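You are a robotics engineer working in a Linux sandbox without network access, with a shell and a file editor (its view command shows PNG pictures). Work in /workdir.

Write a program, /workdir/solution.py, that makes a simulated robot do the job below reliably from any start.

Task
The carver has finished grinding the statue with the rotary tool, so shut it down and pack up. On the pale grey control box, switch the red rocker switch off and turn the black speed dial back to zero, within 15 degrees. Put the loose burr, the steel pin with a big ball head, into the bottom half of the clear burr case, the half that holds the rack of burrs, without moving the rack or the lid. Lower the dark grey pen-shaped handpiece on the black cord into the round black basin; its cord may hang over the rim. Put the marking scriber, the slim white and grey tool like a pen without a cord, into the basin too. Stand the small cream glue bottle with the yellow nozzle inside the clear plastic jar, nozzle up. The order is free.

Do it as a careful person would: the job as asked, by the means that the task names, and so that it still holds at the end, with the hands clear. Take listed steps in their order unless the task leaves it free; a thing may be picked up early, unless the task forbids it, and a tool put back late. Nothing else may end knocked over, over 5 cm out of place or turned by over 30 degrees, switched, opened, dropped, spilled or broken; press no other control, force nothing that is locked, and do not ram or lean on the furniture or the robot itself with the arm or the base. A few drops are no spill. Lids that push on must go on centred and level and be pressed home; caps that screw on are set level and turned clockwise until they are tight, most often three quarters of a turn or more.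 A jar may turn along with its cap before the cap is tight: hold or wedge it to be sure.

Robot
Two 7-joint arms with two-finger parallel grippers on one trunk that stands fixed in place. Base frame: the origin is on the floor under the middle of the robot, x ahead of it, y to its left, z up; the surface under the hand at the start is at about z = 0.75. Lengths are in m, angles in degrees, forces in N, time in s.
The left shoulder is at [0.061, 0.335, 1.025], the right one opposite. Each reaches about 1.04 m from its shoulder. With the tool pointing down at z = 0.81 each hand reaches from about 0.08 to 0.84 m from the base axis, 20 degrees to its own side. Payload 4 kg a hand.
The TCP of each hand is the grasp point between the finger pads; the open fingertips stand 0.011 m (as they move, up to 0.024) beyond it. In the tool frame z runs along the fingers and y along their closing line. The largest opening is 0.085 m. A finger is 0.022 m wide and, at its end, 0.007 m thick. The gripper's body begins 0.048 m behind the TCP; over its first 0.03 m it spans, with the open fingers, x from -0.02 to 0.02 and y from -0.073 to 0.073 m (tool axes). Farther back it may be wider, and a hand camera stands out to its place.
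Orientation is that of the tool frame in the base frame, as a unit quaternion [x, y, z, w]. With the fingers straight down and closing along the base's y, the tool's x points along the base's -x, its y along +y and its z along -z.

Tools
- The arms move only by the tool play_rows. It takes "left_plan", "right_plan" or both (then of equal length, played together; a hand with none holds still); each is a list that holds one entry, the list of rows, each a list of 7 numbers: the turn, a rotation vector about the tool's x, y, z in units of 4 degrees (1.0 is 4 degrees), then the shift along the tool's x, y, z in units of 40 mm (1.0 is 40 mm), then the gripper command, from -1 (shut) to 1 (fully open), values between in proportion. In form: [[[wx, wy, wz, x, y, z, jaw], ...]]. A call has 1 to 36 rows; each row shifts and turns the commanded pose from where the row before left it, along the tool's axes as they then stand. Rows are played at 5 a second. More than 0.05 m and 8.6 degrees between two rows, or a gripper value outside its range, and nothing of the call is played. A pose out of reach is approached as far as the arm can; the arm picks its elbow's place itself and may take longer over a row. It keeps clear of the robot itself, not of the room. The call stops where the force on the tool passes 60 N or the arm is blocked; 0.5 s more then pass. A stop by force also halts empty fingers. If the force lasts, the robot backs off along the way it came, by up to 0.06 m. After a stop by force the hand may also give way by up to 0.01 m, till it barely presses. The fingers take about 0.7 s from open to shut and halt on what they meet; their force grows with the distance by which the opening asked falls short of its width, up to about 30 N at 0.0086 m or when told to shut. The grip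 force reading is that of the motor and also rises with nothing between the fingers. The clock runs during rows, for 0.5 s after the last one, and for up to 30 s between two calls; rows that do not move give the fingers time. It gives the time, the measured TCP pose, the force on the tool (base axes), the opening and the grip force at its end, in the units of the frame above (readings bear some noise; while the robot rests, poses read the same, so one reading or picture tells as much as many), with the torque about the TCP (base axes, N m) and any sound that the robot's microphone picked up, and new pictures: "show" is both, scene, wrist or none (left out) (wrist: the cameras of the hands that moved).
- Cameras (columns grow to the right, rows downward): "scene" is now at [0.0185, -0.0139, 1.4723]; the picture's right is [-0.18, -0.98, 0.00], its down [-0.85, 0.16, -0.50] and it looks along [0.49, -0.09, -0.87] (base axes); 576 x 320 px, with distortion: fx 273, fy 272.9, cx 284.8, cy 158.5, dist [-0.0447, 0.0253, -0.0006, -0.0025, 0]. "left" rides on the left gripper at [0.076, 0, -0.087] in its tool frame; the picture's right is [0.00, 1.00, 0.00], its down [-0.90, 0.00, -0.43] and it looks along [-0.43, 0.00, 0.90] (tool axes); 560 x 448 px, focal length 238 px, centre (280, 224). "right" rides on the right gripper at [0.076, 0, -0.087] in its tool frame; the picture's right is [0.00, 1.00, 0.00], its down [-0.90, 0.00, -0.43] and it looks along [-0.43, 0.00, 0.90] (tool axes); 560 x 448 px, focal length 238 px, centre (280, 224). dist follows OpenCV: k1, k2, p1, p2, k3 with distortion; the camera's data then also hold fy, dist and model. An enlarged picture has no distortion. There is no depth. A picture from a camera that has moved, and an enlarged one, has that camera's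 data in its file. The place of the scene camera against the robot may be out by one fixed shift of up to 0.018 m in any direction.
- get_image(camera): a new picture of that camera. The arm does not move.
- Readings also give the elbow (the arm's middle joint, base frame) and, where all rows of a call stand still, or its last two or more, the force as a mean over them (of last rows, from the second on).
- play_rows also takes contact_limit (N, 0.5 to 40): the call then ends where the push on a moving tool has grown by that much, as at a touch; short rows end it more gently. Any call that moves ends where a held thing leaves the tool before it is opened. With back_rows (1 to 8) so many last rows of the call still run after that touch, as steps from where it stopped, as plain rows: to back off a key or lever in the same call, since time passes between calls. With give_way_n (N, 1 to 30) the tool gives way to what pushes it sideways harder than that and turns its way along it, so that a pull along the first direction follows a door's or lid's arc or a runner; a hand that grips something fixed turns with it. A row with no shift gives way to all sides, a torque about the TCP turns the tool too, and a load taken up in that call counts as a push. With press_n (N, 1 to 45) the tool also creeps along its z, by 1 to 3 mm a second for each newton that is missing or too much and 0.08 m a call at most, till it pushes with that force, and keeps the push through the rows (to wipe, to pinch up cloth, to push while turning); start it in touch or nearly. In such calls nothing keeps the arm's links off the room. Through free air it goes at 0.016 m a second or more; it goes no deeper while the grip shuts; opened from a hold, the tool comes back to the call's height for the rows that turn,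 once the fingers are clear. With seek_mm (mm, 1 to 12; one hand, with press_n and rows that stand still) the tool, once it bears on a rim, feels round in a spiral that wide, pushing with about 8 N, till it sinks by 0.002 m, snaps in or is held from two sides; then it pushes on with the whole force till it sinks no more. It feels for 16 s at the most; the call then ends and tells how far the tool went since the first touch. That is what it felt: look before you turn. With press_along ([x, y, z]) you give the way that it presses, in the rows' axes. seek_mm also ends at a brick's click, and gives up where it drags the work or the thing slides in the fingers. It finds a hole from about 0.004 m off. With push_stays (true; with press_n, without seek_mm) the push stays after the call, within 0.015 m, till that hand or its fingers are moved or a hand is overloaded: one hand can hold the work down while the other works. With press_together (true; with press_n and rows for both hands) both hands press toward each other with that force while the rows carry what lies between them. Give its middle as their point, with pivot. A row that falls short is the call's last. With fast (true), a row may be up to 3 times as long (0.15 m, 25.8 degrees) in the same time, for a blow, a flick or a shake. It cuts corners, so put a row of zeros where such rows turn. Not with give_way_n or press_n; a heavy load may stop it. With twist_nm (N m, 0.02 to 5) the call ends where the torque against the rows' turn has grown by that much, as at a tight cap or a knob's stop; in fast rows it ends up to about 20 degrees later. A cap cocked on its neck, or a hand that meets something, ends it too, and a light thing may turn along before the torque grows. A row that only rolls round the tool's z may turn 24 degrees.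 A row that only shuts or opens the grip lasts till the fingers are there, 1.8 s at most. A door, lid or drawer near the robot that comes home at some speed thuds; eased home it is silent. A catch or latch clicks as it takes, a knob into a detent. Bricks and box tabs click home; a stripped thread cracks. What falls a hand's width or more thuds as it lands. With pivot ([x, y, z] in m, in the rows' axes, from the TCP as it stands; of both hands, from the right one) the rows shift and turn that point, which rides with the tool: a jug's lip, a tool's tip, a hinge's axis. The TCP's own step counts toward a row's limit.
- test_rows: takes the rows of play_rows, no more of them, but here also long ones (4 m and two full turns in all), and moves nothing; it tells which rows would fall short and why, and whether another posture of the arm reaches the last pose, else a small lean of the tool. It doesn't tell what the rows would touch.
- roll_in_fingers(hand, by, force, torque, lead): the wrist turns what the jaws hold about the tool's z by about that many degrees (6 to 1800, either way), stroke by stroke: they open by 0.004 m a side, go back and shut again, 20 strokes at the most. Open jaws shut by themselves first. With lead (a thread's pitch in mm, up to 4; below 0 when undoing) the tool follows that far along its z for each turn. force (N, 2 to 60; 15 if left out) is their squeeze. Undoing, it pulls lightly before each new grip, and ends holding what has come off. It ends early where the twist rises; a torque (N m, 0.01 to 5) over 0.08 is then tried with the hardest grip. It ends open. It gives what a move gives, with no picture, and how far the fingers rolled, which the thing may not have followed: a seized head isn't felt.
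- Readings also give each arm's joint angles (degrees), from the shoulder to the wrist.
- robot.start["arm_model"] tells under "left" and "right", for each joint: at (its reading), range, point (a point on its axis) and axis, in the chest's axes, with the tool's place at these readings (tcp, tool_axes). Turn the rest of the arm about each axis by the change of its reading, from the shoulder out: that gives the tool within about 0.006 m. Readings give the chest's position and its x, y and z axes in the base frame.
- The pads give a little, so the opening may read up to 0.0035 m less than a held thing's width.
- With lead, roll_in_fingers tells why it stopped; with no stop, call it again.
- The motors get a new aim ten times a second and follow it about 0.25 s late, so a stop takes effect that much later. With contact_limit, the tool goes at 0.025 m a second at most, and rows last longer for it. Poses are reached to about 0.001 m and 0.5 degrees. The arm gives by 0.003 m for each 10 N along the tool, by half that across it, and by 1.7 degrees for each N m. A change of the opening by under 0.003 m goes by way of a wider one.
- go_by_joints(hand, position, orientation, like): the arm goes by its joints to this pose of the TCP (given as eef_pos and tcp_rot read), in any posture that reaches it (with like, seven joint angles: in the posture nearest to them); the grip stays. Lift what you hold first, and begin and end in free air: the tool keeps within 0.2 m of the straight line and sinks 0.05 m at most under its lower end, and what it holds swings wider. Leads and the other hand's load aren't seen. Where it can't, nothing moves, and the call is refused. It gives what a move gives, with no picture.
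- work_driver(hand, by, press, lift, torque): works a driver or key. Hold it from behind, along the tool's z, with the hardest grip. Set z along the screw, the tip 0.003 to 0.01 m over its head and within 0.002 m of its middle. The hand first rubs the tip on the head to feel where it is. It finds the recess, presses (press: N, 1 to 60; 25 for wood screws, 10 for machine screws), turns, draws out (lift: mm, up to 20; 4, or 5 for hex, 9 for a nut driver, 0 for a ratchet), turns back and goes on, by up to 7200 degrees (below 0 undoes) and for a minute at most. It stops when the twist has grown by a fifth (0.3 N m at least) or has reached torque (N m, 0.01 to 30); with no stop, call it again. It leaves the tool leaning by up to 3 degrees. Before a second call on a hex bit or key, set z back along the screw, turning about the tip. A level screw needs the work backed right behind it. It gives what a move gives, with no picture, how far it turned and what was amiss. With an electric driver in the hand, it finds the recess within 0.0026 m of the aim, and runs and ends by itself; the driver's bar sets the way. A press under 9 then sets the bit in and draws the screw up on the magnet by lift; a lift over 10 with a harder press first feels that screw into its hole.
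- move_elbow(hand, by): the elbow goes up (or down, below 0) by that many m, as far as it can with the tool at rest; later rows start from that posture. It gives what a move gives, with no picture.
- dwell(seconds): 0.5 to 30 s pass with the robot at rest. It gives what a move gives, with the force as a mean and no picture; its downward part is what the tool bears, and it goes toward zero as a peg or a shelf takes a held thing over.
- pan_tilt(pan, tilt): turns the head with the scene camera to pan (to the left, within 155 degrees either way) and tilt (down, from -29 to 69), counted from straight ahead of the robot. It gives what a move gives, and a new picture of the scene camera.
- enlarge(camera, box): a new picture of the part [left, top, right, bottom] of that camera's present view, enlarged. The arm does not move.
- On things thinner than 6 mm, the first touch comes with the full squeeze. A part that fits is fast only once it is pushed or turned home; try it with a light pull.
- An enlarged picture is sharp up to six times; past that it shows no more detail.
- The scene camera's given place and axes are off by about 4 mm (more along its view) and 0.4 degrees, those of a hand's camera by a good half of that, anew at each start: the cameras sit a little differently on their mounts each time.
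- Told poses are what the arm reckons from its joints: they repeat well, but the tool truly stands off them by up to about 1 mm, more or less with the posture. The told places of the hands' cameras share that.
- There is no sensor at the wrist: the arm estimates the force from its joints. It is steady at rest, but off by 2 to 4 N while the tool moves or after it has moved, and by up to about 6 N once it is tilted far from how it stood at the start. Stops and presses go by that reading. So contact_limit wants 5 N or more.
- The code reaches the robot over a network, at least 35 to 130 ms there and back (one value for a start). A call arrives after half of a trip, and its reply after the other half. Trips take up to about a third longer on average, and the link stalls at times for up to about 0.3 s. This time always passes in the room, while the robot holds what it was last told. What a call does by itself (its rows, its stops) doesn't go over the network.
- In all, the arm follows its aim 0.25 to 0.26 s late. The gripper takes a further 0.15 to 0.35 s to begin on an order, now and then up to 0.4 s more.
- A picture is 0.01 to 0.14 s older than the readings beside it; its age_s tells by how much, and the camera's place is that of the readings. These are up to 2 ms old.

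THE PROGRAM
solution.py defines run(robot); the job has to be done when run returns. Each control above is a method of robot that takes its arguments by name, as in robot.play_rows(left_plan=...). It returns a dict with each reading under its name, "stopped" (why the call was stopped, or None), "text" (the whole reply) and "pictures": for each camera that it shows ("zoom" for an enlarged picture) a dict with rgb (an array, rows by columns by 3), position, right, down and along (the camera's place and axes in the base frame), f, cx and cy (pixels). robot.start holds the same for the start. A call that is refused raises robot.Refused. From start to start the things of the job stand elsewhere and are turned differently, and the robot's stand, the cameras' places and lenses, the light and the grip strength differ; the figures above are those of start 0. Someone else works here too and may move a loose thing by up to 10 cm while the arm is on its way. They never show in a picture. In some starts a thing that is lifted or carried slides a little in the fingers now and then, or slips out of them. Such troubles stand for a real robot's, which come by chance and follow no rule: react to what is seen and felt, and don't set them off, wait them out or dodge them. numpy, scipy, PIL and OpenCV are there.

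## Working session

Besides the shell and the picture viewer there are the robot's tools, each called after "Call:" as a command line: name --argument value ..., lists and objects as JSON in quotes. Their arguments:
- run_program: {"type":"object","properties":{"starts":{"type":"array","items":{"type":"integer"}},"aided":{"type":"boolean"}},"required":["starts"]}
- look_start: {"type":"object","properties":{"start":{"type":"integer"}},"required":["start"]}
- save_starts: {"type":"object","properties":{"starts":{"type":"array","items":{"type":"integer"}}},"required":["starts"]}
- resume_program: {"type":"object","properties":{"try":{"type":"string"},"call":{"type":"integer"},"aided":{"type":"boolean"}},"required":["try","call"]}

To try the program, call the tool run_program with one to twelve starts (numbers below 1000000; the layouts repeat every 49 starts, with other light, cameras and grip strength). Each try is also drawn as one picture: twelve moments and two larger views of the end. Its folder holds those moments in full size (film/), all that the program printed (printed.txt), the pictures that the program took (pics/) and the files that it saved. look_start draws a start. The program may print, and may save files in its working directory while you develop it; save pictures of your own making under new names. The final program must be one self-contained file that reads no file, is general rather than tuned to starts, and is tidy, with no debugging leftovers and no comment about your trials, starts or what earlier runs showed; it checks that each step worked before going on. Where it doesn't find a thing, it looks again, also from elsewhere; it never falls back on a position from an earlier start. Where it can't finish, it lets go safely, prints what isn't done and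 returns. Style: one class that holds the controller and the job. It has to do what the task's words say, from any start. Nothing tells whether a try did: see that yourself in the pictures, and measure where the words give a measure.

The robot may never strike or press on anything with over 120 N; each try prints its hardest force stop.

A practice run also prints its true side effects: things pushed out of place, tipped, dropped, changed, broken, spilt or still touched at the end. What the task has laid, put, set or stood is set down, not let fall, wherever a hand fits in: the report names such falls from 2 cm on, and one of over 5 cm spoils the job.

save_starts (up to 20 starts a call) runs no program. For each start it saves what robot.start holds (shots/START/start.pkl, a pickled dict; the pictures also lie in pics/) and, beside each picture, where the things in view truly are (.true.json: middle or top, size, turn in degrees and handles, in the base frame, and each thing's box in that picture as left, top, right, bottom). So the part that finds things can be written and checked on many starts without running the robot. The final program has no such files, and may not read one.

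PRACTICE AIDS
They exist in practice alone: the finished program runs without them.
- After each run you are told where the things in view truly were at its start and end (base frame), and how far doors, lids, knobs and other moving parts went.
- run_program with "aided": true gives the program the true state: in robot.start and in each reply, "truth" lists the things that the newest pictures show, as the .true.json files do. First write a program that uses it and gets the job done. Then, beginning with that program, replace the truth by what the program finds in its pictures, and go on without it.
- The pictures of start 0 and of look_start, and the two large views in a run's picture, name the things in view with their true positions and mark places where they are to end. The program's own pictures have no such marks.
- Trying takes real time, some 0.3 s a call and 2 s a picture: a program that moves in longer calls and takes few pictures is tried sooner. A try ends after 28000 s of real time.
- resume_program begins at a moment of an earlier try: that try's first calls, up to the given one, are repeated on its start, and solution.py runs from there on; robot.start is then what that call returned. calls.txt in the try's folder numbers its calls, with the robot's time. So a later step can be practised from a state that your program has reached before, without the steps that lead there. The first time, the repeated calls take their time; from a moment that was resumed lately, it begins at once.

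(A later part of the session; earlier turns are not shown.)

```bash
cd /workdir; cat src/00_head.py src/10_robot.py src/20_vision.py
```

```text
"""Shut down the carver's rotary tool and pack up the bench.

Things are found by matching small 3-D outlines against the hand cameras' pictures. Grasps and
set-downs are chosen from many candidates by the arm's reach and by the gripper's clearance.
Lengths are in m, angles in degrees. A pose is a pair (position, rotation matrix).
"""
import contextlib
import functools
import itertools

import cv2
import numpy as np
from scipy.spatial import cKDTree
from scipy.spatial.transform import Rotation

BENCH = 0.75
FLOOR = 0.004  # the height of a container's floor above the bench
UP = np.array([0.0, 0.0, 1.0])
TOOL_DOWN = np.diag([-1.0, 1.0, -1.0])
SHOULDER = {"left": np.array([0.061, 0.335, 1.025]), "right": np.array([0.061, -0.335, 1.025])}
UPPER_ARM, FOREARM, WRIST_TO_TCP = 0.421, 0.315, 0.310
NEAREST, FARTHEST = 0.258, 0.722  # usable distances from the shoulder to the wrist
CAMERA = np.array([0.076, 0.0, -0.087])
FULL_OPENING = 0.085


# ---------------------------------------------------------------- geometry

def unit(heading):
    angle = np.radians(heading)
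    return np.stack([np.cos(angle), np.sin(angle), 0 * angle], -1)


def normalised(v):
    return v / (np.linalg.norm(v, axis=-1, keepdims=True) + 1e-12)


def wrapped(angle):
    return (angle + 180.0) % 360.0 - 180.0


def heading_of(v):
    return np.degrees(np.arctan2(v[..., 1], v[..., 0]))


def apart(a, b):
    """Distance over the bench, heights aside."""
    return np.linalg.norm(np.asarray(a)[..., :2] - np.asarray(b)[..., :2], axis=-1)


def turn(axes, *angles):
    """Rotation matrices for turns about the named axes, the last one applied first."""
    angles = np.broadcast_arrays(*angles)
    R = np.eye(3)
    for axis, angle in zip(axes, angles):
        vectors = np.radians(angle).reshape(-1, 1) * np.eye(3)["xyz".index(axis)]
        R = R @ Rotation.from_rotvec(vectors).as_matrix().reshape(*angle.shape, 3, 3)
    return R


def turn_between(a, b):
    return np.degrees(Rotation.from_matrix(a.T @ b).magnitude())


def rotated(R, v):
    return np.einsum("...ij,...j->...i", R, v)


def compose(outer, inner):
    return outer[0] + rotated(outer[1], inner[0]), outer[1] @ inner[1]


def inverse(pose):
    back = np.swapaxes(pose[1], -1, -2)
    return -rotated(back, pose[0]), back


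def grid(*values):
    """Every combination of the values, as one array for each argument."""
    return np.array(list(itertools.product(*values)), float).T


def leaning(yaw, lean=0.0, toward=0.0):
    """The tool pointing down and turned by yaw, its fingers leaning toward a heading."""
    return turn("zyz", toward, -np.asarray(lean), np.subtract(yaw, toward)) @ TOOL_DOWN


def yaw_and_lean(R):
    """The yaw of a tool and its lean as a rotation vector."""
    axis = np.cross(-UP, R[:, 2])
    lean = normalised(axis) * np.arctan2(np.linalg.norm(axis), -R[2, 2])
    upright = Rotation.from_rotvec(-lean).as_matrix() @ R @ TOOL_DOWN
    return heading_of(upright[:, 0]), lean


# ---------------------------------------------------------------- arm and gripper

def fingertips(opening):
    """How far the fingertips stand beyond the TCP."""
    return np.interp(opening, [0, 0.02, 0.04, 0.055, 0.07, 0.085],
                     [0.024, 0.0242, 0.0226, 0.0202, 0.0164, 0.011])


def gripper_sections(opening):
    """The gripper's cross-sections from the tips back: z, half width in y, least x, greatest x."""
    tip, half = fingertips(opening), opening / 2
    elbow = 0.064 + 0.13 * opening
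    return np.array([[tip, half + 0.0065, -0.011, 0.011],
                     [tip - 0.006, half + 0.013, -0.011, 0.011],
                     [tip - 0.046, half + 0.029, -0.0135, 0.0135],
                     [tip - 0.088, elbow, -0.02, 0.02],
                     [-0.083, elbow, -0.02, 0.02],
                     [-0.085, 0.046, -0.055, 0.097],
                     [-0.120, 0.046, -0.055, 0.097],
                     [-0.170, 0.046, -0.046, 0.080],
                     [-0.310, 0.046, -0.046, 0.046]])


def clearance(pose, opening, obstacles):
    """For each tool pose, the gripper's distance from the nearest of the obstacle points."""
    z, half, low, high = gripper_sections(opening)[::-1].T
    local = (obstacles[None] - pose[0][:, None]) @ pose[1]
    x, y, depth = local[..., 0], np.abs(local[..., 1]), local[..., 2]
    gaps = [0.9 * (y - np.interp(depth, z, half)), np.interp(depth, z, low) - x,
            x - np.interp(depth, z, high), depth - z[-1], z[0] - depth]
    return np.maximum.reduce(gaps).min(1)


def lowest_point(R, opening, sections=slice(None)):
    """Height of the gripper's lowest corner above its TCP."""
    corners = [(x, side * half, z) for z, half, low, high in gripper_sections(opening)[sections]
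               for x in (low, high) for side in (-1, 1)]
    return (R[..., 2, :] @ np.array(corners).T).min(-1)


def strain(hand, pose):
    """Cost of tool poses for the arm, elbow up: small when easy, 10 or more out of reach."""
    position, R = pose
    along = R[..., 2]
    reach = position - WRIST_TO_TCP * along - SHOULDER[hand]
    span = np.linalg.norm(reach, axis=-1)
    out = normalised(reach)
    hinge = normalised(np.cross(UP, out))
    foot = np.clip((span ** 2 + UPPER_ARM ** 2 - FOREARM ** 2) / (2 * span), 0, UPPER_ARM)
    rise = np.sqrt(UPPER_ARM ** 2 - foot ** 2)
    forearm = normalised(reach - foot[..., None] * out - rise[..., None] * np.cross(out, hinge))
    wrist_axis = normalised(np.cross(forearm, along))

    def angle(a, b):
        return np.degrees(np.arccos(np.clip((a * b).sum(-1), -1, 1)))

    def excess(value, scale):
        return np.maximum(value / scale, 0) ** 2

    bend, twist, roll = angle(forearm, along), angle(wrist_axis, hinge), angle(-wrist_axis, R[..., 1])
    return (10.0 * ((span < NEAREST) | (span > FARTHEST))
            + excess(NEAREST + 0.02 - span, 0.04) + excess(span - FARTHEST + 0.02, 0.04)
            + excess(bend - 100, 6) + excess(22 - bend, 8) + excess(twist - 65, 25)
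            + excess(roll - 110, 20) + 0.2 * excess(roll, 120))


def bearing_of_wrist(hand, pose):
    return heading_of(pose[0] - WRIST_TO_TCP * pose[1][:, 2] - SHOULDER[hand])


def within_reach(hand, position, R):
    """The position, raised or drawn in as far as the arm needs."""
    reach = position - WRIST_TO_TCP * R[:, 2] - SHOULDER[hand]
    level = np.hypot(*reach[:2])
    if np.linalg.norm(reach) < NEAREST:
        return position + (np.sqrt(NEAREST ** 2 - level ** 2) - reach[2]) * UP
    if np.linalg.norm(reach) > FARTHEST:
        return position - (level - np.sqrt(FARTHEST ** 2 - reach[2] ** 2)) * unit(heading_of(reach))
    return position


def vantage(hand, point, distance, yaw, sight):
    """An easy tool pose near a yaw whose camera sees a point from a distance, along about `sight`."""
    yaws, lean, toward = grid(np.arange(0, 360, 15), [0, 10, 20, 30], np.arange(0, 360, 45))
    R = leaning(yaws, lean, toward)
    rays = R @ normalised(np.array([-0.12, 0, 1]))
    positions = point - distance * rays - R @ CAMERA
    costs = strain(hand, (positions, R)) + 25 * ((rays - sight) ** 2).sum(1) + (wrapped(yaws - yaw) / 120) ** 2
    best = np.argmin(costs + (lean / 16) ** 2)
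    return positions[best], R[best]
# ---------------------------------------------------------------- pictures

def project(view, points):
    """Columns and rows at which points appear."""
    local = (points - view["position"]) @ np.array([view["right"], view["down"], view["along"]]).T
    scale = view["f"] / np.maximum(local[..., 2], 1e-3)
    return view["cx"] + local[..., 0] * scale, view["cy"] + local[..., 1] * scale


def pixel_size(view, point):
    return float((point - view["position"]) @ view["along"]) / view["f"]


def make_view(picture, tool=None, opening=0.0):
    """A picture with its colour measures, which are NaN where the gripper hides the bench."""
    view = dict(picture)
    r, g, b = cv2.GaussianBlur(picture["rgb"].astype(np.float32), (0, 0), 0.7).transpose(2, 0, 1)
    measures = {"pale": (g - r) / (r + g + 8), "yellow": (g - b) / (g + b + 8),
                "light": np.log(g + b + 16), "dark": -np.log(r + 8)}
    measures["red"] = -measures["pale"]
    hidden = np.zeros(r.shape, np.uint8)
    if tool is not None:
        sections = gripper_sections(opening)[:4]
        for side, part in itertools.product((-1, 1), (slice(0, 3), slice(2, 4))):
            corners = [(x, side * y, z) for z, half, low, high in sections[part] for x in (low, high)
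                       for y in (half + 0.001, opening / 2 - 0.001 if z > -0.05 else -0.01)]
            outline = np.stack(project(view, tool[0] + np.array(corners) @ tool[1].T), -1)
            cv2.fillConvexPoly(hidden, cv2.convexHull(outline.astype(np.int32)), 1)
    for name, image in measures.items():
        view[name] = np.pad(np.where(hidden, np.nan, image), 1, constant_values=np.nan)
    return view


def sample(view, measure, points):
    image = view[measure]
    column, row = project(view, points)
    return image[np.clip(row + 1, 0, image.shape[0] - 1).astype(int),
                 np.clip(column + 1, 0, image.shape[1] - 1).astype(int)]


# ---------------------------------------------------------------- outlines
# A shape is a list of clues in the thing's own frame. An edge clue says that a measure is greater
# by `contrast` inside a silhouette than outside it; an area clue, that it exceeds a level; a lone
# clue, that it is greater at some points than anywhere on a fence; a busy clue, that it keeps
# changing along a row of points.

def edge(measure, contrast, *runs):
    """Each run lists rows of: point, tangent, radius round the point, half extent about it."""
    return {"measure": measure, "contrast": contrast, "rows": np.vstack(runs)}


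def area(measure, low, high, points):
    return {"measure": measure, "levels": (low, high), "rows": np.array(points, float)}


def lone(measure, contrast, points, fence):
    return {"measure": measure, "contrast": contrast, "rows": np.array(points + fence, float), "inside": len(points)}


def busy(measure, low, high, points):
    return {"measure": measure, "changes": (low, high), "rows": np.array(points, float)}


def line(start, end, count, radius=0.0, extent=(0, 0, 0)):
    """A straight edge that has the thing on its left, seen from above."""
    start, end = np.array(start, float), np.array(end, float)
    radii = np.interp(np.linspace(0, 1, count), [0, 1], np.broadcast_to(radius, 2))
    return np.array([[*point, *normalised(end - start), r, *extent]
                     for point, r in zip(np.linspace(start, end, count), radii)])


def both_sides(run):
    return np.vstack([run, run * [1, 1, 1, -1, -1, -1, 1, 1, 1, 1]])


def tube(start, end, height, radius, count):
    """A round bar along x; the radius may be a pair, for its two ends."""
    return both_sides(line((start, 0, height), (end, 0, height), count, radius))


def ring(centre, radius, count, round_off=0.0, half_height=0.0):
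    return np.array([[*(centre + (radius - round_off) * unit(a)), *unit(a + 90), round_off, 0, 0, half_height]
                     for a in np.linspace(0, 360, count, endpoint=False)])


def sides(corners, low, high, count):
    """The upright walls along a counter-clockwise path of corners."""
    path = np.array([(x, y, (low + high) / 2) for x, y in corners])
    return np.vstack([line(a + 0.12 * (b - a), b - 0.12 * (b - a), count, 0, (0, 0, (high - low) / 2))
                      for a, b in zip(path, path[1:])])


def box(x0, x1, y0, y1, low, high, count):
    return sides([(x0, y0), (x1, y0), (x1, y1), (x0, y1), (x0, y0)], low, high, count)


def tube_end(x, height, half_width):
    """The flat end of a bar that lies along x, about the origin."""
    side = np.sign(x) * half_width
    return line((x, -side, height), (x, side, height), 3, 0, (0, 0, half_width))


def disc(centre, radius, count=8):
    return ring(np.array(centre, float), radius, count)[:, :3]


def agreement(view, clue, pose, gap):
    """How well a clue fits the picture at each pose, from 0 to 1; unseen parts count as doubtful."""
    position, R = pose[0][:, None].astype(np.float32), np.swapaxes(pose[1], 1, 2).astype(np.float32)
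    rows = clue["rows"].astype(np.float32)
    points = position + rows[:, :3] @ R
    if "levels" in clue:
        low, high = clue["levels"]
        value = np.clip((sample(view, clue["measure"], points) - low) / (high - low), 0, 1)
    elif "changes" in clue:
        low, high = clue["changes"]
        value = np.clip((np.abs(np.diff(sample(view, clue["measure"], points))) - low) / (high - low), 0, 1)
    elif "inside" in clue:
        inside, fence = np.split(sample(view, clue["measure"], points), [clue["inside"]], 1)
        value = np.tanh(np.maximum(inside - fence.max(1, keepdims=True), 0) / clue["contrast"])
    else:
        outward = normalised(np.cross(points - view["position"].astype(np.float32), rows[:, 3:6] @ R))
        extent, radius = rows[:, 7:] @ R, rows[:, 6:7]
        points = points + extent * np.sign((outward * extent).sum(-1, keepdims=True))
        inset = np.where((radius > 0) & (radius < 0.002), radius, gap)
        step = (sample(view, clue["measure"], points + (radius - inset) * outward)
                - sample(view, clue["measure"], points + (radius + gap) * outward))
        value = np.tanh(np.maximum(step, 0) / clue["contrast"])
    return np.nan_to_num(value, nan=0.3).mean(1)


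def fit_scores(view, clues, pose, gap, least=0.0):
    """The geometric mean of all clues; a pose scores 0 as soon as one clue falls below `least`."""
    scores = np.zeros(len(pose[0]))
    for first in range(0, len(scores), 20000):
        alive = np.arange(first, min(first + 20000, len(scores)))
        product = np.ones(len(alive))
        for clue in clues:
            value = agreement(view, clue, (pose[0][alive], pose[1][alive]), gap)
            alive, product = alive[value >= least], (product * (value + 1e-3))[value >= least]
        scores[alive] = product ** (1 / len(clues))
    return scores


def candidates(view, shape, centre, radius, count):
    """The few best rough poses of a shape within a radius of a place, at the height of that place."""
    step = shape["step"]
    offsets = np.arange(-radius, radius + step / 2, step)
    places = centre + np.stack([*np.meshgrid(offsets, offsets), np.zeros((len(offsets),) * 2)], -1).reshape(-1, 3)
    measure, level, height = shape["seed"]
    places = places[(apart(places, centre) <= radius) & (sample(view, measure, places + height * UP) > level)]
    gap = max(0.8 * step, 1.3 * pixel_size(view, centre))
    found = []
    for heading in np.arange(0, 360, shape["turn"]):
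        R = turn("z", heading)
        scores = fit_scores(view, shape["clues"], (places, np.broadcast_to(R, (len(places), 3, 3))), gap, 0.2)
        found += [(scores[i], places[i], R) for i in np.argsort(-scores)[:30] if scores[i] > 0.35]
    best = []
    for _, place, R in sorted(found, key=lambda entry: -entry[0]):
        if len(best) < count and all(apart(place, other[0]) > 0.012 for other in best):
            best.append((place, R))
    return best


def refine(view, shape, pose, slack=0.004):
    """The best pose near a rough one, and its score."""
    position, R = pose
    finest = max(0.0006, 1.2 * pixel_size(view, position))
    spread = np.arange(-3, 4) / 3
    while True:
        dx, dy, swing = grid(spread, spread, spread if shape["turn"] < 360 else [0])
        positions = position + slack * np.stack([dx, dy, 0 * dx], -1)
        turned = turn("z", swing * np.degrees(slack / shape["size"])) @ R
        best = np.argmax(fit_scores(view, shape["clues"], (positions, turned), max(0.5 * slack, finest)))
        position, R = positions[best], turned[best]
        slack /= 2
        if slack < 0.0004:
            score = fit_scores(view, shape["clues"], (position[None], R[None]), max(0.0015, 1.3 * finest))[0]
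            return (position, R), score


def best_fit(view, shape, pose):
    """Refines a pose, end for end as well; gives the better result and its score."""
    flips = [0, 180] if shape["turn"] < 360 else [0]
    return max((refine(view, shape, (pose[0], turn("z", flip) @ pose[1])) for flip in flips), key=lambda fit: fit[1])


def is_near(shape, pose, other, reach):
    """Whether two poses of a shape agree within `reach` at its middle and twice that at its ends."""
    swing = np.radians(turn_between(pose[1], other[1])) * shape["size"] * (shape["turn"] < 360)
    return apart(pose[0], other[0]) < reach and swing < 2 * reach


CAMERA_SHIFTS = grid(np.arange(-15, 16) * 0.0004, np.arange(-15, 16) * 0.0004, np.arange(-6, 7) * 0.0015).T


def fingertip_fit(view, tool, opening):
    """How well the empty fingertips match a picture for each of the camera's possible shifts."""
    tip, half, corner = fingertips(opening), opening / 2 + 0.0004, 0.0035
    x, z = 0.011 - corner, tip - corner
    ends = (line((x, half + 0.005, z), (x, half + 0.001, z), 4, corner),
            line((x, -half - 0.001, z), (x, -half - 0.005, z), 4, corner))
    pads = line((0.007, half, tip), (-0.007, half, tip), 4), line((-0.007, -half, tip), (0.007, -half, tip), 4)
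    clues = [edge(measure, contrast, *part) for part in (ends, pads)
             for measure, contrast in (("dark", 0.8), ("pale", 0.2))]
    around = [(0.02, side * (half + y), tip) for side in (-1, 1) for y in (-0.006, 0, 0.006)]
    backdrop = agreement(view, area("red", 0.1, 0.25, around), (tool[0][None], tool[1][None]), 0)[0]
    shifts = CAMERA_SHIFTS @ np.array([view["right"], view["down"], view["along"]])
    poses = tool[0] - shifts, np.broadcast_to(tool[1], (len(shifts), 3, 3))
    return (backdrop * fit_scores(view, clues, poses, 0.0006)) ** 4


def litter(view, pose, low, high, width):
    """The area that light things narrower than `width` cover within bounds on a container's floor."""
    step = width / 20
    x, y = np.meshgrid(*[np.arange(a - width, b + width, step) for a, b in zip(low, high)])
    floor = pose[0] + np.stack([x, y, FLOOR + width / 3 + 0 * x], -1) @ pose[1].T
    light = np.nan_to_num(sample(view, "light", floor)).astype(np.float32)
    ridges = cv2.morphologyEx(light, cv2.MORPH_TOPHAT, cv2.getStructuringElement(cv2.MORPH_ELLIPSE, (21, 21)))
    return (ridges[20:-20, 20:-20] > 0.35).sum() * step ** 2


def pointer_heading(view, box_pose):
    """Where the dial's white line points, in the control box's frame."""
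    headings, dx, dy = grid(np.arange(0, 360, 2), *[np.linspace(-0.0015, 0.0015, 3)] * 2)
    centres = np.stack([dx, dy, DIAL_TOP + 0 * dx], -1)[:, None]
    spokes = centres + np.linspace(0.004, 0.013, 8)[:, None] * unit(headings)[:, None]
    light = np.nan_to_num(sample(view, "light", box_pose[0] + spokes @ box_pose[1].T)).mean(1)
    weights = np.maximum(light - 0.5 * (light.max() + np.median(light)), 0)
    return heading_of(weights @ unit(headings))


def display_lit(view, box_pose):
    """Whether the green figures shine on the control box's front."""
    y, z = grid(np.arange(-0.06, 0.06, 0.001), np.arange(0.01, 0.075, 0.001))
    front = box_pose[0] + np.stack([0 * y - 0.092, y, z], -1) @ box_pose[1].T
    return np.mean((sample(view, "pale", front) > 0.15) & (sample(view, "light", front) > 5.0)) > 0.003
```

```bash
cd /workdir; cat src/30_shapes.py src/40_plans.py
```

```text
# ---------------------------------------------------------------- the things
# Each thing's frame stands on the surface under its middle, with x along its length. A shape also
# has its size (radius), the search steps, a test for where its middle may be, and a pass mark.

def shape(size, step, turn_step, seed, mark, *clues):
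    return {"size": size, "step": step, "turn": turn_step, "seed": seed, "mark": mark, "clues": clues}


ROCKER = np.array([-0.0605, 0.034, 0.089])  # the rocker's pivot, from the dial's axis
DIAL_GRIP, DIAL_TOP, DIAL_ZERO = 0.104, 0.116, 135.0
BURR_SHANK = both_sides(line((-0.023, 0, 0.0016), (0.016, 0, 0.0032), 8, 0.0015))
HANDPIECE_OUTLINE = np.vstack([tube(-0.066, -0.024, 0.0135, 0.0133, 6), tube(-0.006, 0.014, 0.0135, 0.0133, 3),
                               tube(0.026, 0.068, 0.0135, (0.0112, 0.007), 6)])

SHAPES = {
    "control box": shape(
        0.09, 0.004, 4, ("pale", -0.2, 0.11), 0.68,
        edge("dark", 0.4, ring(0.1035 * UP, 0.018, 20, 0.003, 0.005)),
        edge("red", 0.25, box(-0.0738, -0.0475, 0.0247, 0.0433, 0.088, 0.092, 4)),
        edge("pale", 0.15, sides([(-0.089, -0.067), (0.0545, -0.067), (0.0545, 0.067), (-0.089, 0.067)], 0.084, 0.084, 8))),
    "burr": shape(
        0.03, 0.002, 6, ("pale", -0.3, 0.0025), 0.89,
        edge("light", 0.45, BURR_SHANK),
        edge("pale", 0.1, BURR_SHANK),
        edge("pale", 0.1, ring(np.array([0.0225, 0, 0.0035]), 0.0035, 12, 0.0034)[np.r_[0:5, 8:12]]),
        edge("light", 0.3, tube_end(-0.026, 0.0015, 0.0005)),
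        lone("light", 0.3, [(x, 0, 0.0025) for x in (-0.018, -0.008, 0.002, 0.012)],
             [(x, y, 0.002) for x in (-0.032, 0.032) for y in np.linspace(-0.009, 0.009, 13)])),
    "case": shape(
        0.09, 0.004, 4, ("pale", -0.34, 0.004), 0.76,
        edge("light", 0.2, sides([(0.058, -0.0365), (0.058, 0.0365), (-0.058, 0.0365), (-0.058, -0.0365)], 0, 0.012, 10)),
        edge("light", 0.2, sides([(-0.058, -0.039), (-0.058, -0.1127), (0.058, -0.1127), (0.058, -0.039)], 0, 0.009, 10)),
        busy("light", 0.03, 0.15, [(x, -0.004, 0.045) for x in np.linspace(-0.05, 0.05, 30)]),
        area("pale", -0.26, -0.16, [(x, -0.013, 0.018) for x in np.linspace(-0.045, 0.045, 10)])),
    "handpiece": shape(
        0.09, 0.004, 4, ("pale", -0.2, 0.0135), 0.65,
        edge("pale", 0.15, HANDPIECE_OUTLINE[HANDPIECE_OUTLINE[:, 3] > 0]),
        edge("pale", 0.15, HANDPIECE_OUTLINE[HANDPIECE_OUTLINE[:, 3] < 0]),
        edge("dark", 0.3, HANDPIECE_OUTLINE),
        edge("pale", 0.15, line((-0.076, 0.012, 0.0135), (-0.076, 0.007, 0.0135), 3),
             line((-0.076, -0.007, 0.0135), (-0.076, -0.012, 0.0135), 3), tube_end(0.08, 0.0135, 0.001))),
    "scriber": shape(
        0.085, 0.003, 3, ("pale", -0.2, 0.008), 0.65,
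        edge("light", 0.5, both_sides(line((-0.012, 0, 0.008), (0.056, 0, 0.0055), 8, 0.005))),
        edge("pale", 0.15, tube(-0.072, -0.03, 0.0095, 0.0095, 6)),
        edge("pale", 0.15, tube_end(-0.078, 0.0095, 0.005)),
        edge("light", 0.3, line((-0.015, 0.003, 0.012), (-0.015, -0.003, 0.012), 3), tube_end(0.062, 0.0055, 0.003))),
    "bottle": shape(
        0.05, 0.002, 360, ("yellow", 0.25, 0.06), 0.6,
        area("pale", -0.26, -0.18, disc((0, 0, 0.06), 0.005)),
        edge("yellow", 0.2, ring(0.0565 * UP, 0.009, 24, 0, 0.0055)),
        edge("light", 0.3, ring(0.02 * UP, 0.0177, 24, 0, 0.019))),
    "fallen bottle": shape(
        0.06, 0.003, 6, ("yellow", 0.2, 0.0175), 0.6,
        edge("yellow", 0.2, tube(-0.003, 0.004, 0.0175, 0.009, 4), tube(0.014, 0.02, 0.0175, 0.0033, 3)),
        edge("light", 0.3, tube(-0.052, -0.024, 0.0175, 0.0175, 6)),
        edge("light", 0.3, tube_end(-0.0565, 0.0175, 0.01))),
    "jar": shape(
        0.06, 0.002, 360, ("pale", -0.4, 0.094), 0.62,
        edge("light", 0.25, ring(0.0935 * UP, 0.0396, 36, 0.0013)),
        edge("light", 0.2, both_sides(ring(0.0935 * UP, 0.0396, 36, 0.0013))[36:]),
        edge("pale", 0.06, ring(0.0935 * UP, 0.0396, 36, 0.0013))),
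    "basin": shape(
        0.12, 0.005, 360, ("pale", -0.3, 0.072), 0.6,
        area("pale", -0.22, -0.14, disc((0, 0, 0.072), 0.09, 12)),
        edge("dark", 0.4, ring(0.07 * UP, 0.1145, 48, 0, 0.002)),
        edge("pale", 0.12, ring(0.07 * UP, 0.1145, 48, 0, 0.002))),
}


# ---------------------------------------------------------------- grasps and set-downs

def rail(start, end, count):
    return np.linspace(start, end, count)


def frame_edges(x, y0, y1, height):
    corners = [(-x, y0, height), (x, y0, height), (x, y1, height), (-x, y1, height)]
    return np.vstack([rail(a, b, 13) for a, b in zip(corners, corners[1:] + corners[:1])])


# Points on the top of each thing, of which the gripper keeps clear.
BULK = {
    "control box": np.vstack([frame_edges(0.07, -0.067, 0.067, 0.088) - [0.019, 0, 0], disc((0, 0, 0.116), 0.018)]),
    "burr": rail((-0.026, 0, 0.005), (0.026, 0, 0.007), 6),
    "case": np.vstack([frame_edges(0.056, -0.036, 0.034, 0.012), frame_edges(0.058, -0.112, -0.04, 0.01),
                       rail((-0.055, 0.005, 0.057), (0.055, 0.005, 0.057), 13),
                       rail((-0.055, -0.003, 0.035), (0.055, -0.003, 0.035), 13)]),
    "handpiece": np.vstack([rail((-0.09, y, 0.022), (0.07, y, 0.022), 12) for y in (-0.01, 0.01)]),
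    "scriber": np.vstack([rail((-0.078, y, 0.015), (0.07, y, 0.01), 12) for y in (-0.006, 0.006)]),
    "bottle": np.vstack([disc((0, 0, 0.04), 0.0175), rail((0, 0, 0.06), (0, 0, 0.098), 3)]),
    "fallen bottle": np.vstack([rail((-0.056, y, 0.03), (0.04, 0, 0.02), 7) for y in (-0.015, 0.015)]),
    "jar": np.vstack([disc((0, 0, height), 0.045, 28) for height in (0.05, 0.094)]),
    "basin": np.vstack([disc((0, 0, 0.072), 0.115, 48), disc((0, 0, 0.072), 0.102, 48), disc((0, 0, 0.035), 0.096, 48)]),
}


def grasps(yaws, pitches, lengthwise, sideways, height, depth, opening, gap):
    """Tool poses in a thing's frame, with costs. The pads meet it at `height`, `depth` behind their tips."""
    yaw, pitch, x, y = grid(yaws, pitches, lengthwise, sideways)
    R = leaning(yaw, pitch, yaw)
    positions = np.stack([x, y, height + 0 * x], -1) - (fingertips(opening) - depth) * R[:, :, 2]
    positions[:, 2] = np.maximum(positions[:, 2], gap - lowest_point(R, opening))
    return positions, R, (pitch / 25) ** 2 + 60 * np.abs(x - lengthwise[0]) + 200 * np.abs(y)


def centred(grasp):
    """The grasp once the fingers have pushed the thing to their middle."""
    position, R = grasp
    return position - (position @ R[:, 1]) * R[:, 1], R


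def rests_in_case(case, _):
    """Places for the burr just over the free floor, rolled so that the gripper leans off the rack."""
    x, y, lift, swing, roll, tilt, flip = grid([0, -0.018, 0.018], np.arange(0.008, 0.026, 0.004),
                                               [0.004, 0.007, 0.01, 0.013], [0, -18, 18], [0, 10, 18, 26, 34],
                                               [0, -12, 12, -24, 24], [0, 180])
    R = turn("zxyz", swing, -roll, tilt, flip)
    reach = 0.026 * np.abs(R[:, :, 0])
    positions = np.stack([x, y, FLOOR + 0.0025 + lift], -1) - 0.0025 * R[:, :, 2]
    fits = (reach[:, 2] < lift) & (y + reach[:, 1] < 0.027)
    costs = 70 * lift + 8 * np.abs(x) + (swing / 40) ** 2 + (tilt / 30) ** 2 + (roll / 60) ** 2
    return *compose(case, (positions[fits], R[fits])), costs[fits]


def rests_in_basin(basin, cord_heading, side_steps, wanted_side, tilt):
    """Places for a long tool on the basin's floor, best with its rear end toward the cord."""
    swing, side = grid(np.arange(-180, 180, 12), side_steps)
    R = turn("zy", cord_heading + 180 + swing, tilt)
    positions = basin[0] + (FLOOR + 0.075 * np.sin(np.radians(tilt))) * UP + side[:, None] * R[:, :, 1]
    return positions, R, swing, 15 * np.abs(np.abs(side) - wanted_side)


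def rests_for_scriber(basin, cord_heading):
    positions, R, swing, costs = rests_in_basin(basin, cord_heading, [-0.03, -0.02, 0.02, 0.03], 0.03, 0)
    return positions, R, costs + 2 * np.sin(np.radians(swing)) ** 2


def rests_for_handpiece(basin, cord_heading):
    positions, R, swing, costs = rests_in_basin(basin, cord_heading, [-0.02, -0.01, 0, 0.01, 0.02], 0, 10)
    return positions, R, costs + (swing / 35) ** 2


def rests_in_jar(jar, _):
    yaw, distance, bearing = grid(np.arange(0, 360, 15), [0, 0.005, 0.01], np.arange(0, 360, 45))
    return jar[0] + FLOOR * UP + distance[:, None] * unit(bearing), turn("z", yaw), 60 * distance


def rests_on_bench(fallen, _):
    """Places near a fallen bottle for standing it up or, at a price, laying it down more handily."""
    distance, bearing, yaw, standing = grid([0.02, 0.07, 0.12], np.arange(0, 360, 45), np.arange(0, 360, 20), [1, 0])
    R = turn("zy", yaw, -90 * standing)
    spots = fallen[0] + distance[:, None] * unit(bearing)
    positions = spots - standing[:, None] * (R @ np.array([-0.0565, 0, 0.0175]))
    costs = 5 * distance + 40 * np.maximum(0.36 - spots[:, 0], 0)
    return positions, R, costs + (1 - standing) * (8 + (wrapped(yaw - 180) / 40) ** 2)


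# For each thing: its container, its rests there and its grasps; the fingers' opening before the
# pick and after the set-down; the widths that a good grip reads; how high over the bench it is
# carried; how far short a set-down may end; the area that it covers at least; points along it.
PITCHES = [0, -12, 12, -24, 24, -34, 34]
CHORES = {
    "burr": dict(
        target="case", rests=rests_in_case,
        grasps=grasps([0, 180], PITCHES[:5], [-0.002, 0.005, -0.011], [0, -0.003, 0.003], 0, 0, 0.014, 0.0003),
        opening=0.014, release=0.007, widths=(0.0012, 0.0075), carry=0.085, leeway=0.005, covers=0.00006),
    "scriber": dict(
        target="basin", rests=rests_for_scriber,
        grasps=grasps([0, 180], PITCHES, [-0.032], [0, -0.007, 0.007], 0.0095, 0.007, 0.045, 0.003),
        opening=0.045, release=0.03, widths=(0.008, 0.023), carry=0.112, leeway=0.03, covers=0.0008,
        body=rail((-0.07, 0, 0.01), (0.06, 0, 0.01), 8)),
    "handpiece": dict(
        target="basin", rests=rests_for_handpiece,
        grasps=grasps([0, 180], PITCHES, [-0.034], [0, -0.007, 0.007], 0.0135, 0.008, 0.055, 0.004),
        opening=0.055, release=0.042, widths=(0.02, 0.033), carry=0.112, leeway=0.03, covers=0.0008,
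        body=rail((-0.07, 0, 0.014), (0.06, 0, 0.014), 8)),
    "bottle": dict(
        target="jar", rests=rests_in_jar,
        grasps=grasps(np.arange(0, 360, 15), [0, -9, 9, -18, 18, -27, 27], [0], [0], 0.054, 0, 0.04, 0),
        opening=0.04, release=0.026, widths=(0.015, 0.024), carry=0.12, leeway=0.016),
    "fallen bottle": dict(
        target="fallen bottle", rests=rests_on_bench,
        grasps=grasps([0, 180], [0, -25, 25, -40, 40], [-0.03], [0], 0.0175, 0.01, 0.06, 0.003),
        opening=0.06, release=0.055, widths=(0.027, 0.04), carry=0.11, leeway=0.016,
        body=rail((-0.05, 0, 0.0175), (0.03, 0, 0.0175), 4)),
}
# The part of a container's floor in which a thing is looked for, and the width that it stays under.
FLOORS = {"case": ((-0.05, -0.008), (0.05, 0.031), 0.0055), "basin": ((-0.062, -0.062), (0.062, 0.062), 0.037)}


def crowding(pose, opening, obstacles):
    """Cost of tool poses for coming near the obstacles."""
    if not len(obstacles):
        return np.zeros(len(pose[0]))
    return (np.maximum(0.005 - clearance(pose, opening, obstacles), 0) / 0.003) ** 2


def free_rests(job, rests, others):
    """The rests, made dearer where the thing itself would lie against other things."""
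    positions, R, costs = rests
    if "body" not in job or not len(others):
        return rests
    body = positions[:, None] + job["body"] @ np.swapaxes(R, 1, 2)
    nearest = cKDTree(others[:, :2]).query(body[..., :2])[0].min(1)
    return positions, R, costs + (np.maximum(0.03 - nearest, 0) / 0.008) ** 2


def best_rest(hand, job, grasp, rests, obstacles):
    """The cheapest tool pose for setting a thing down out of this grasp, and its cost."""
    positions, R = compose(rests[:2], centred(grasp))
    costs = rests[2] + strain(hand, (positions, R)) + 100 * (R[:, 2, 2] > -0.35)
    costs += 10 * (positions[:, 2] + lowest_point(R, job["release"]) < BENCH + FLOOR + 0.001)
    order = np.argsort(costs)
    best = (np.inf, None)
    for batch in np.array_split(order, len(order) // 300 + 1):
        if costs[batch[0]] > best[0]:
            break
        total = costs[batch] + crowding((positions[batch], R[batch]), job["release"], obstacles)
        if total.min() < best[0]:
            choice = batch[total.argmin()]
            best = total.min(), (positions[choice], R[choice])
    return best


def best_grasp(hand, job, place, rests, obstacles, refused):
    """The grasp (in the thing's frame) that is cheapest for both the pick and the set-down, and its cost."""
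    positions, R, costs = job["grasps"]
    tools = compose(place, (positions, R))
    costs = costs + strain(hand, tools) + crowding(tools, job["opening"], obstacles)
    for tried in refused:
        costs += 4 * (np.linalg.norm(R - tried, axis=(1, 2)) < 0.5)
    best = (np.inf, None)
    for i in np.argsort(costs):
        if costs[i] > best[0]:
            break
        total = costs[i] + best_rest(hand, job, (positions[i], R[i]), rests, obstacles)[0]
        if total < best[0]:
            best = total, (positions[i], R[i])
    return best
```

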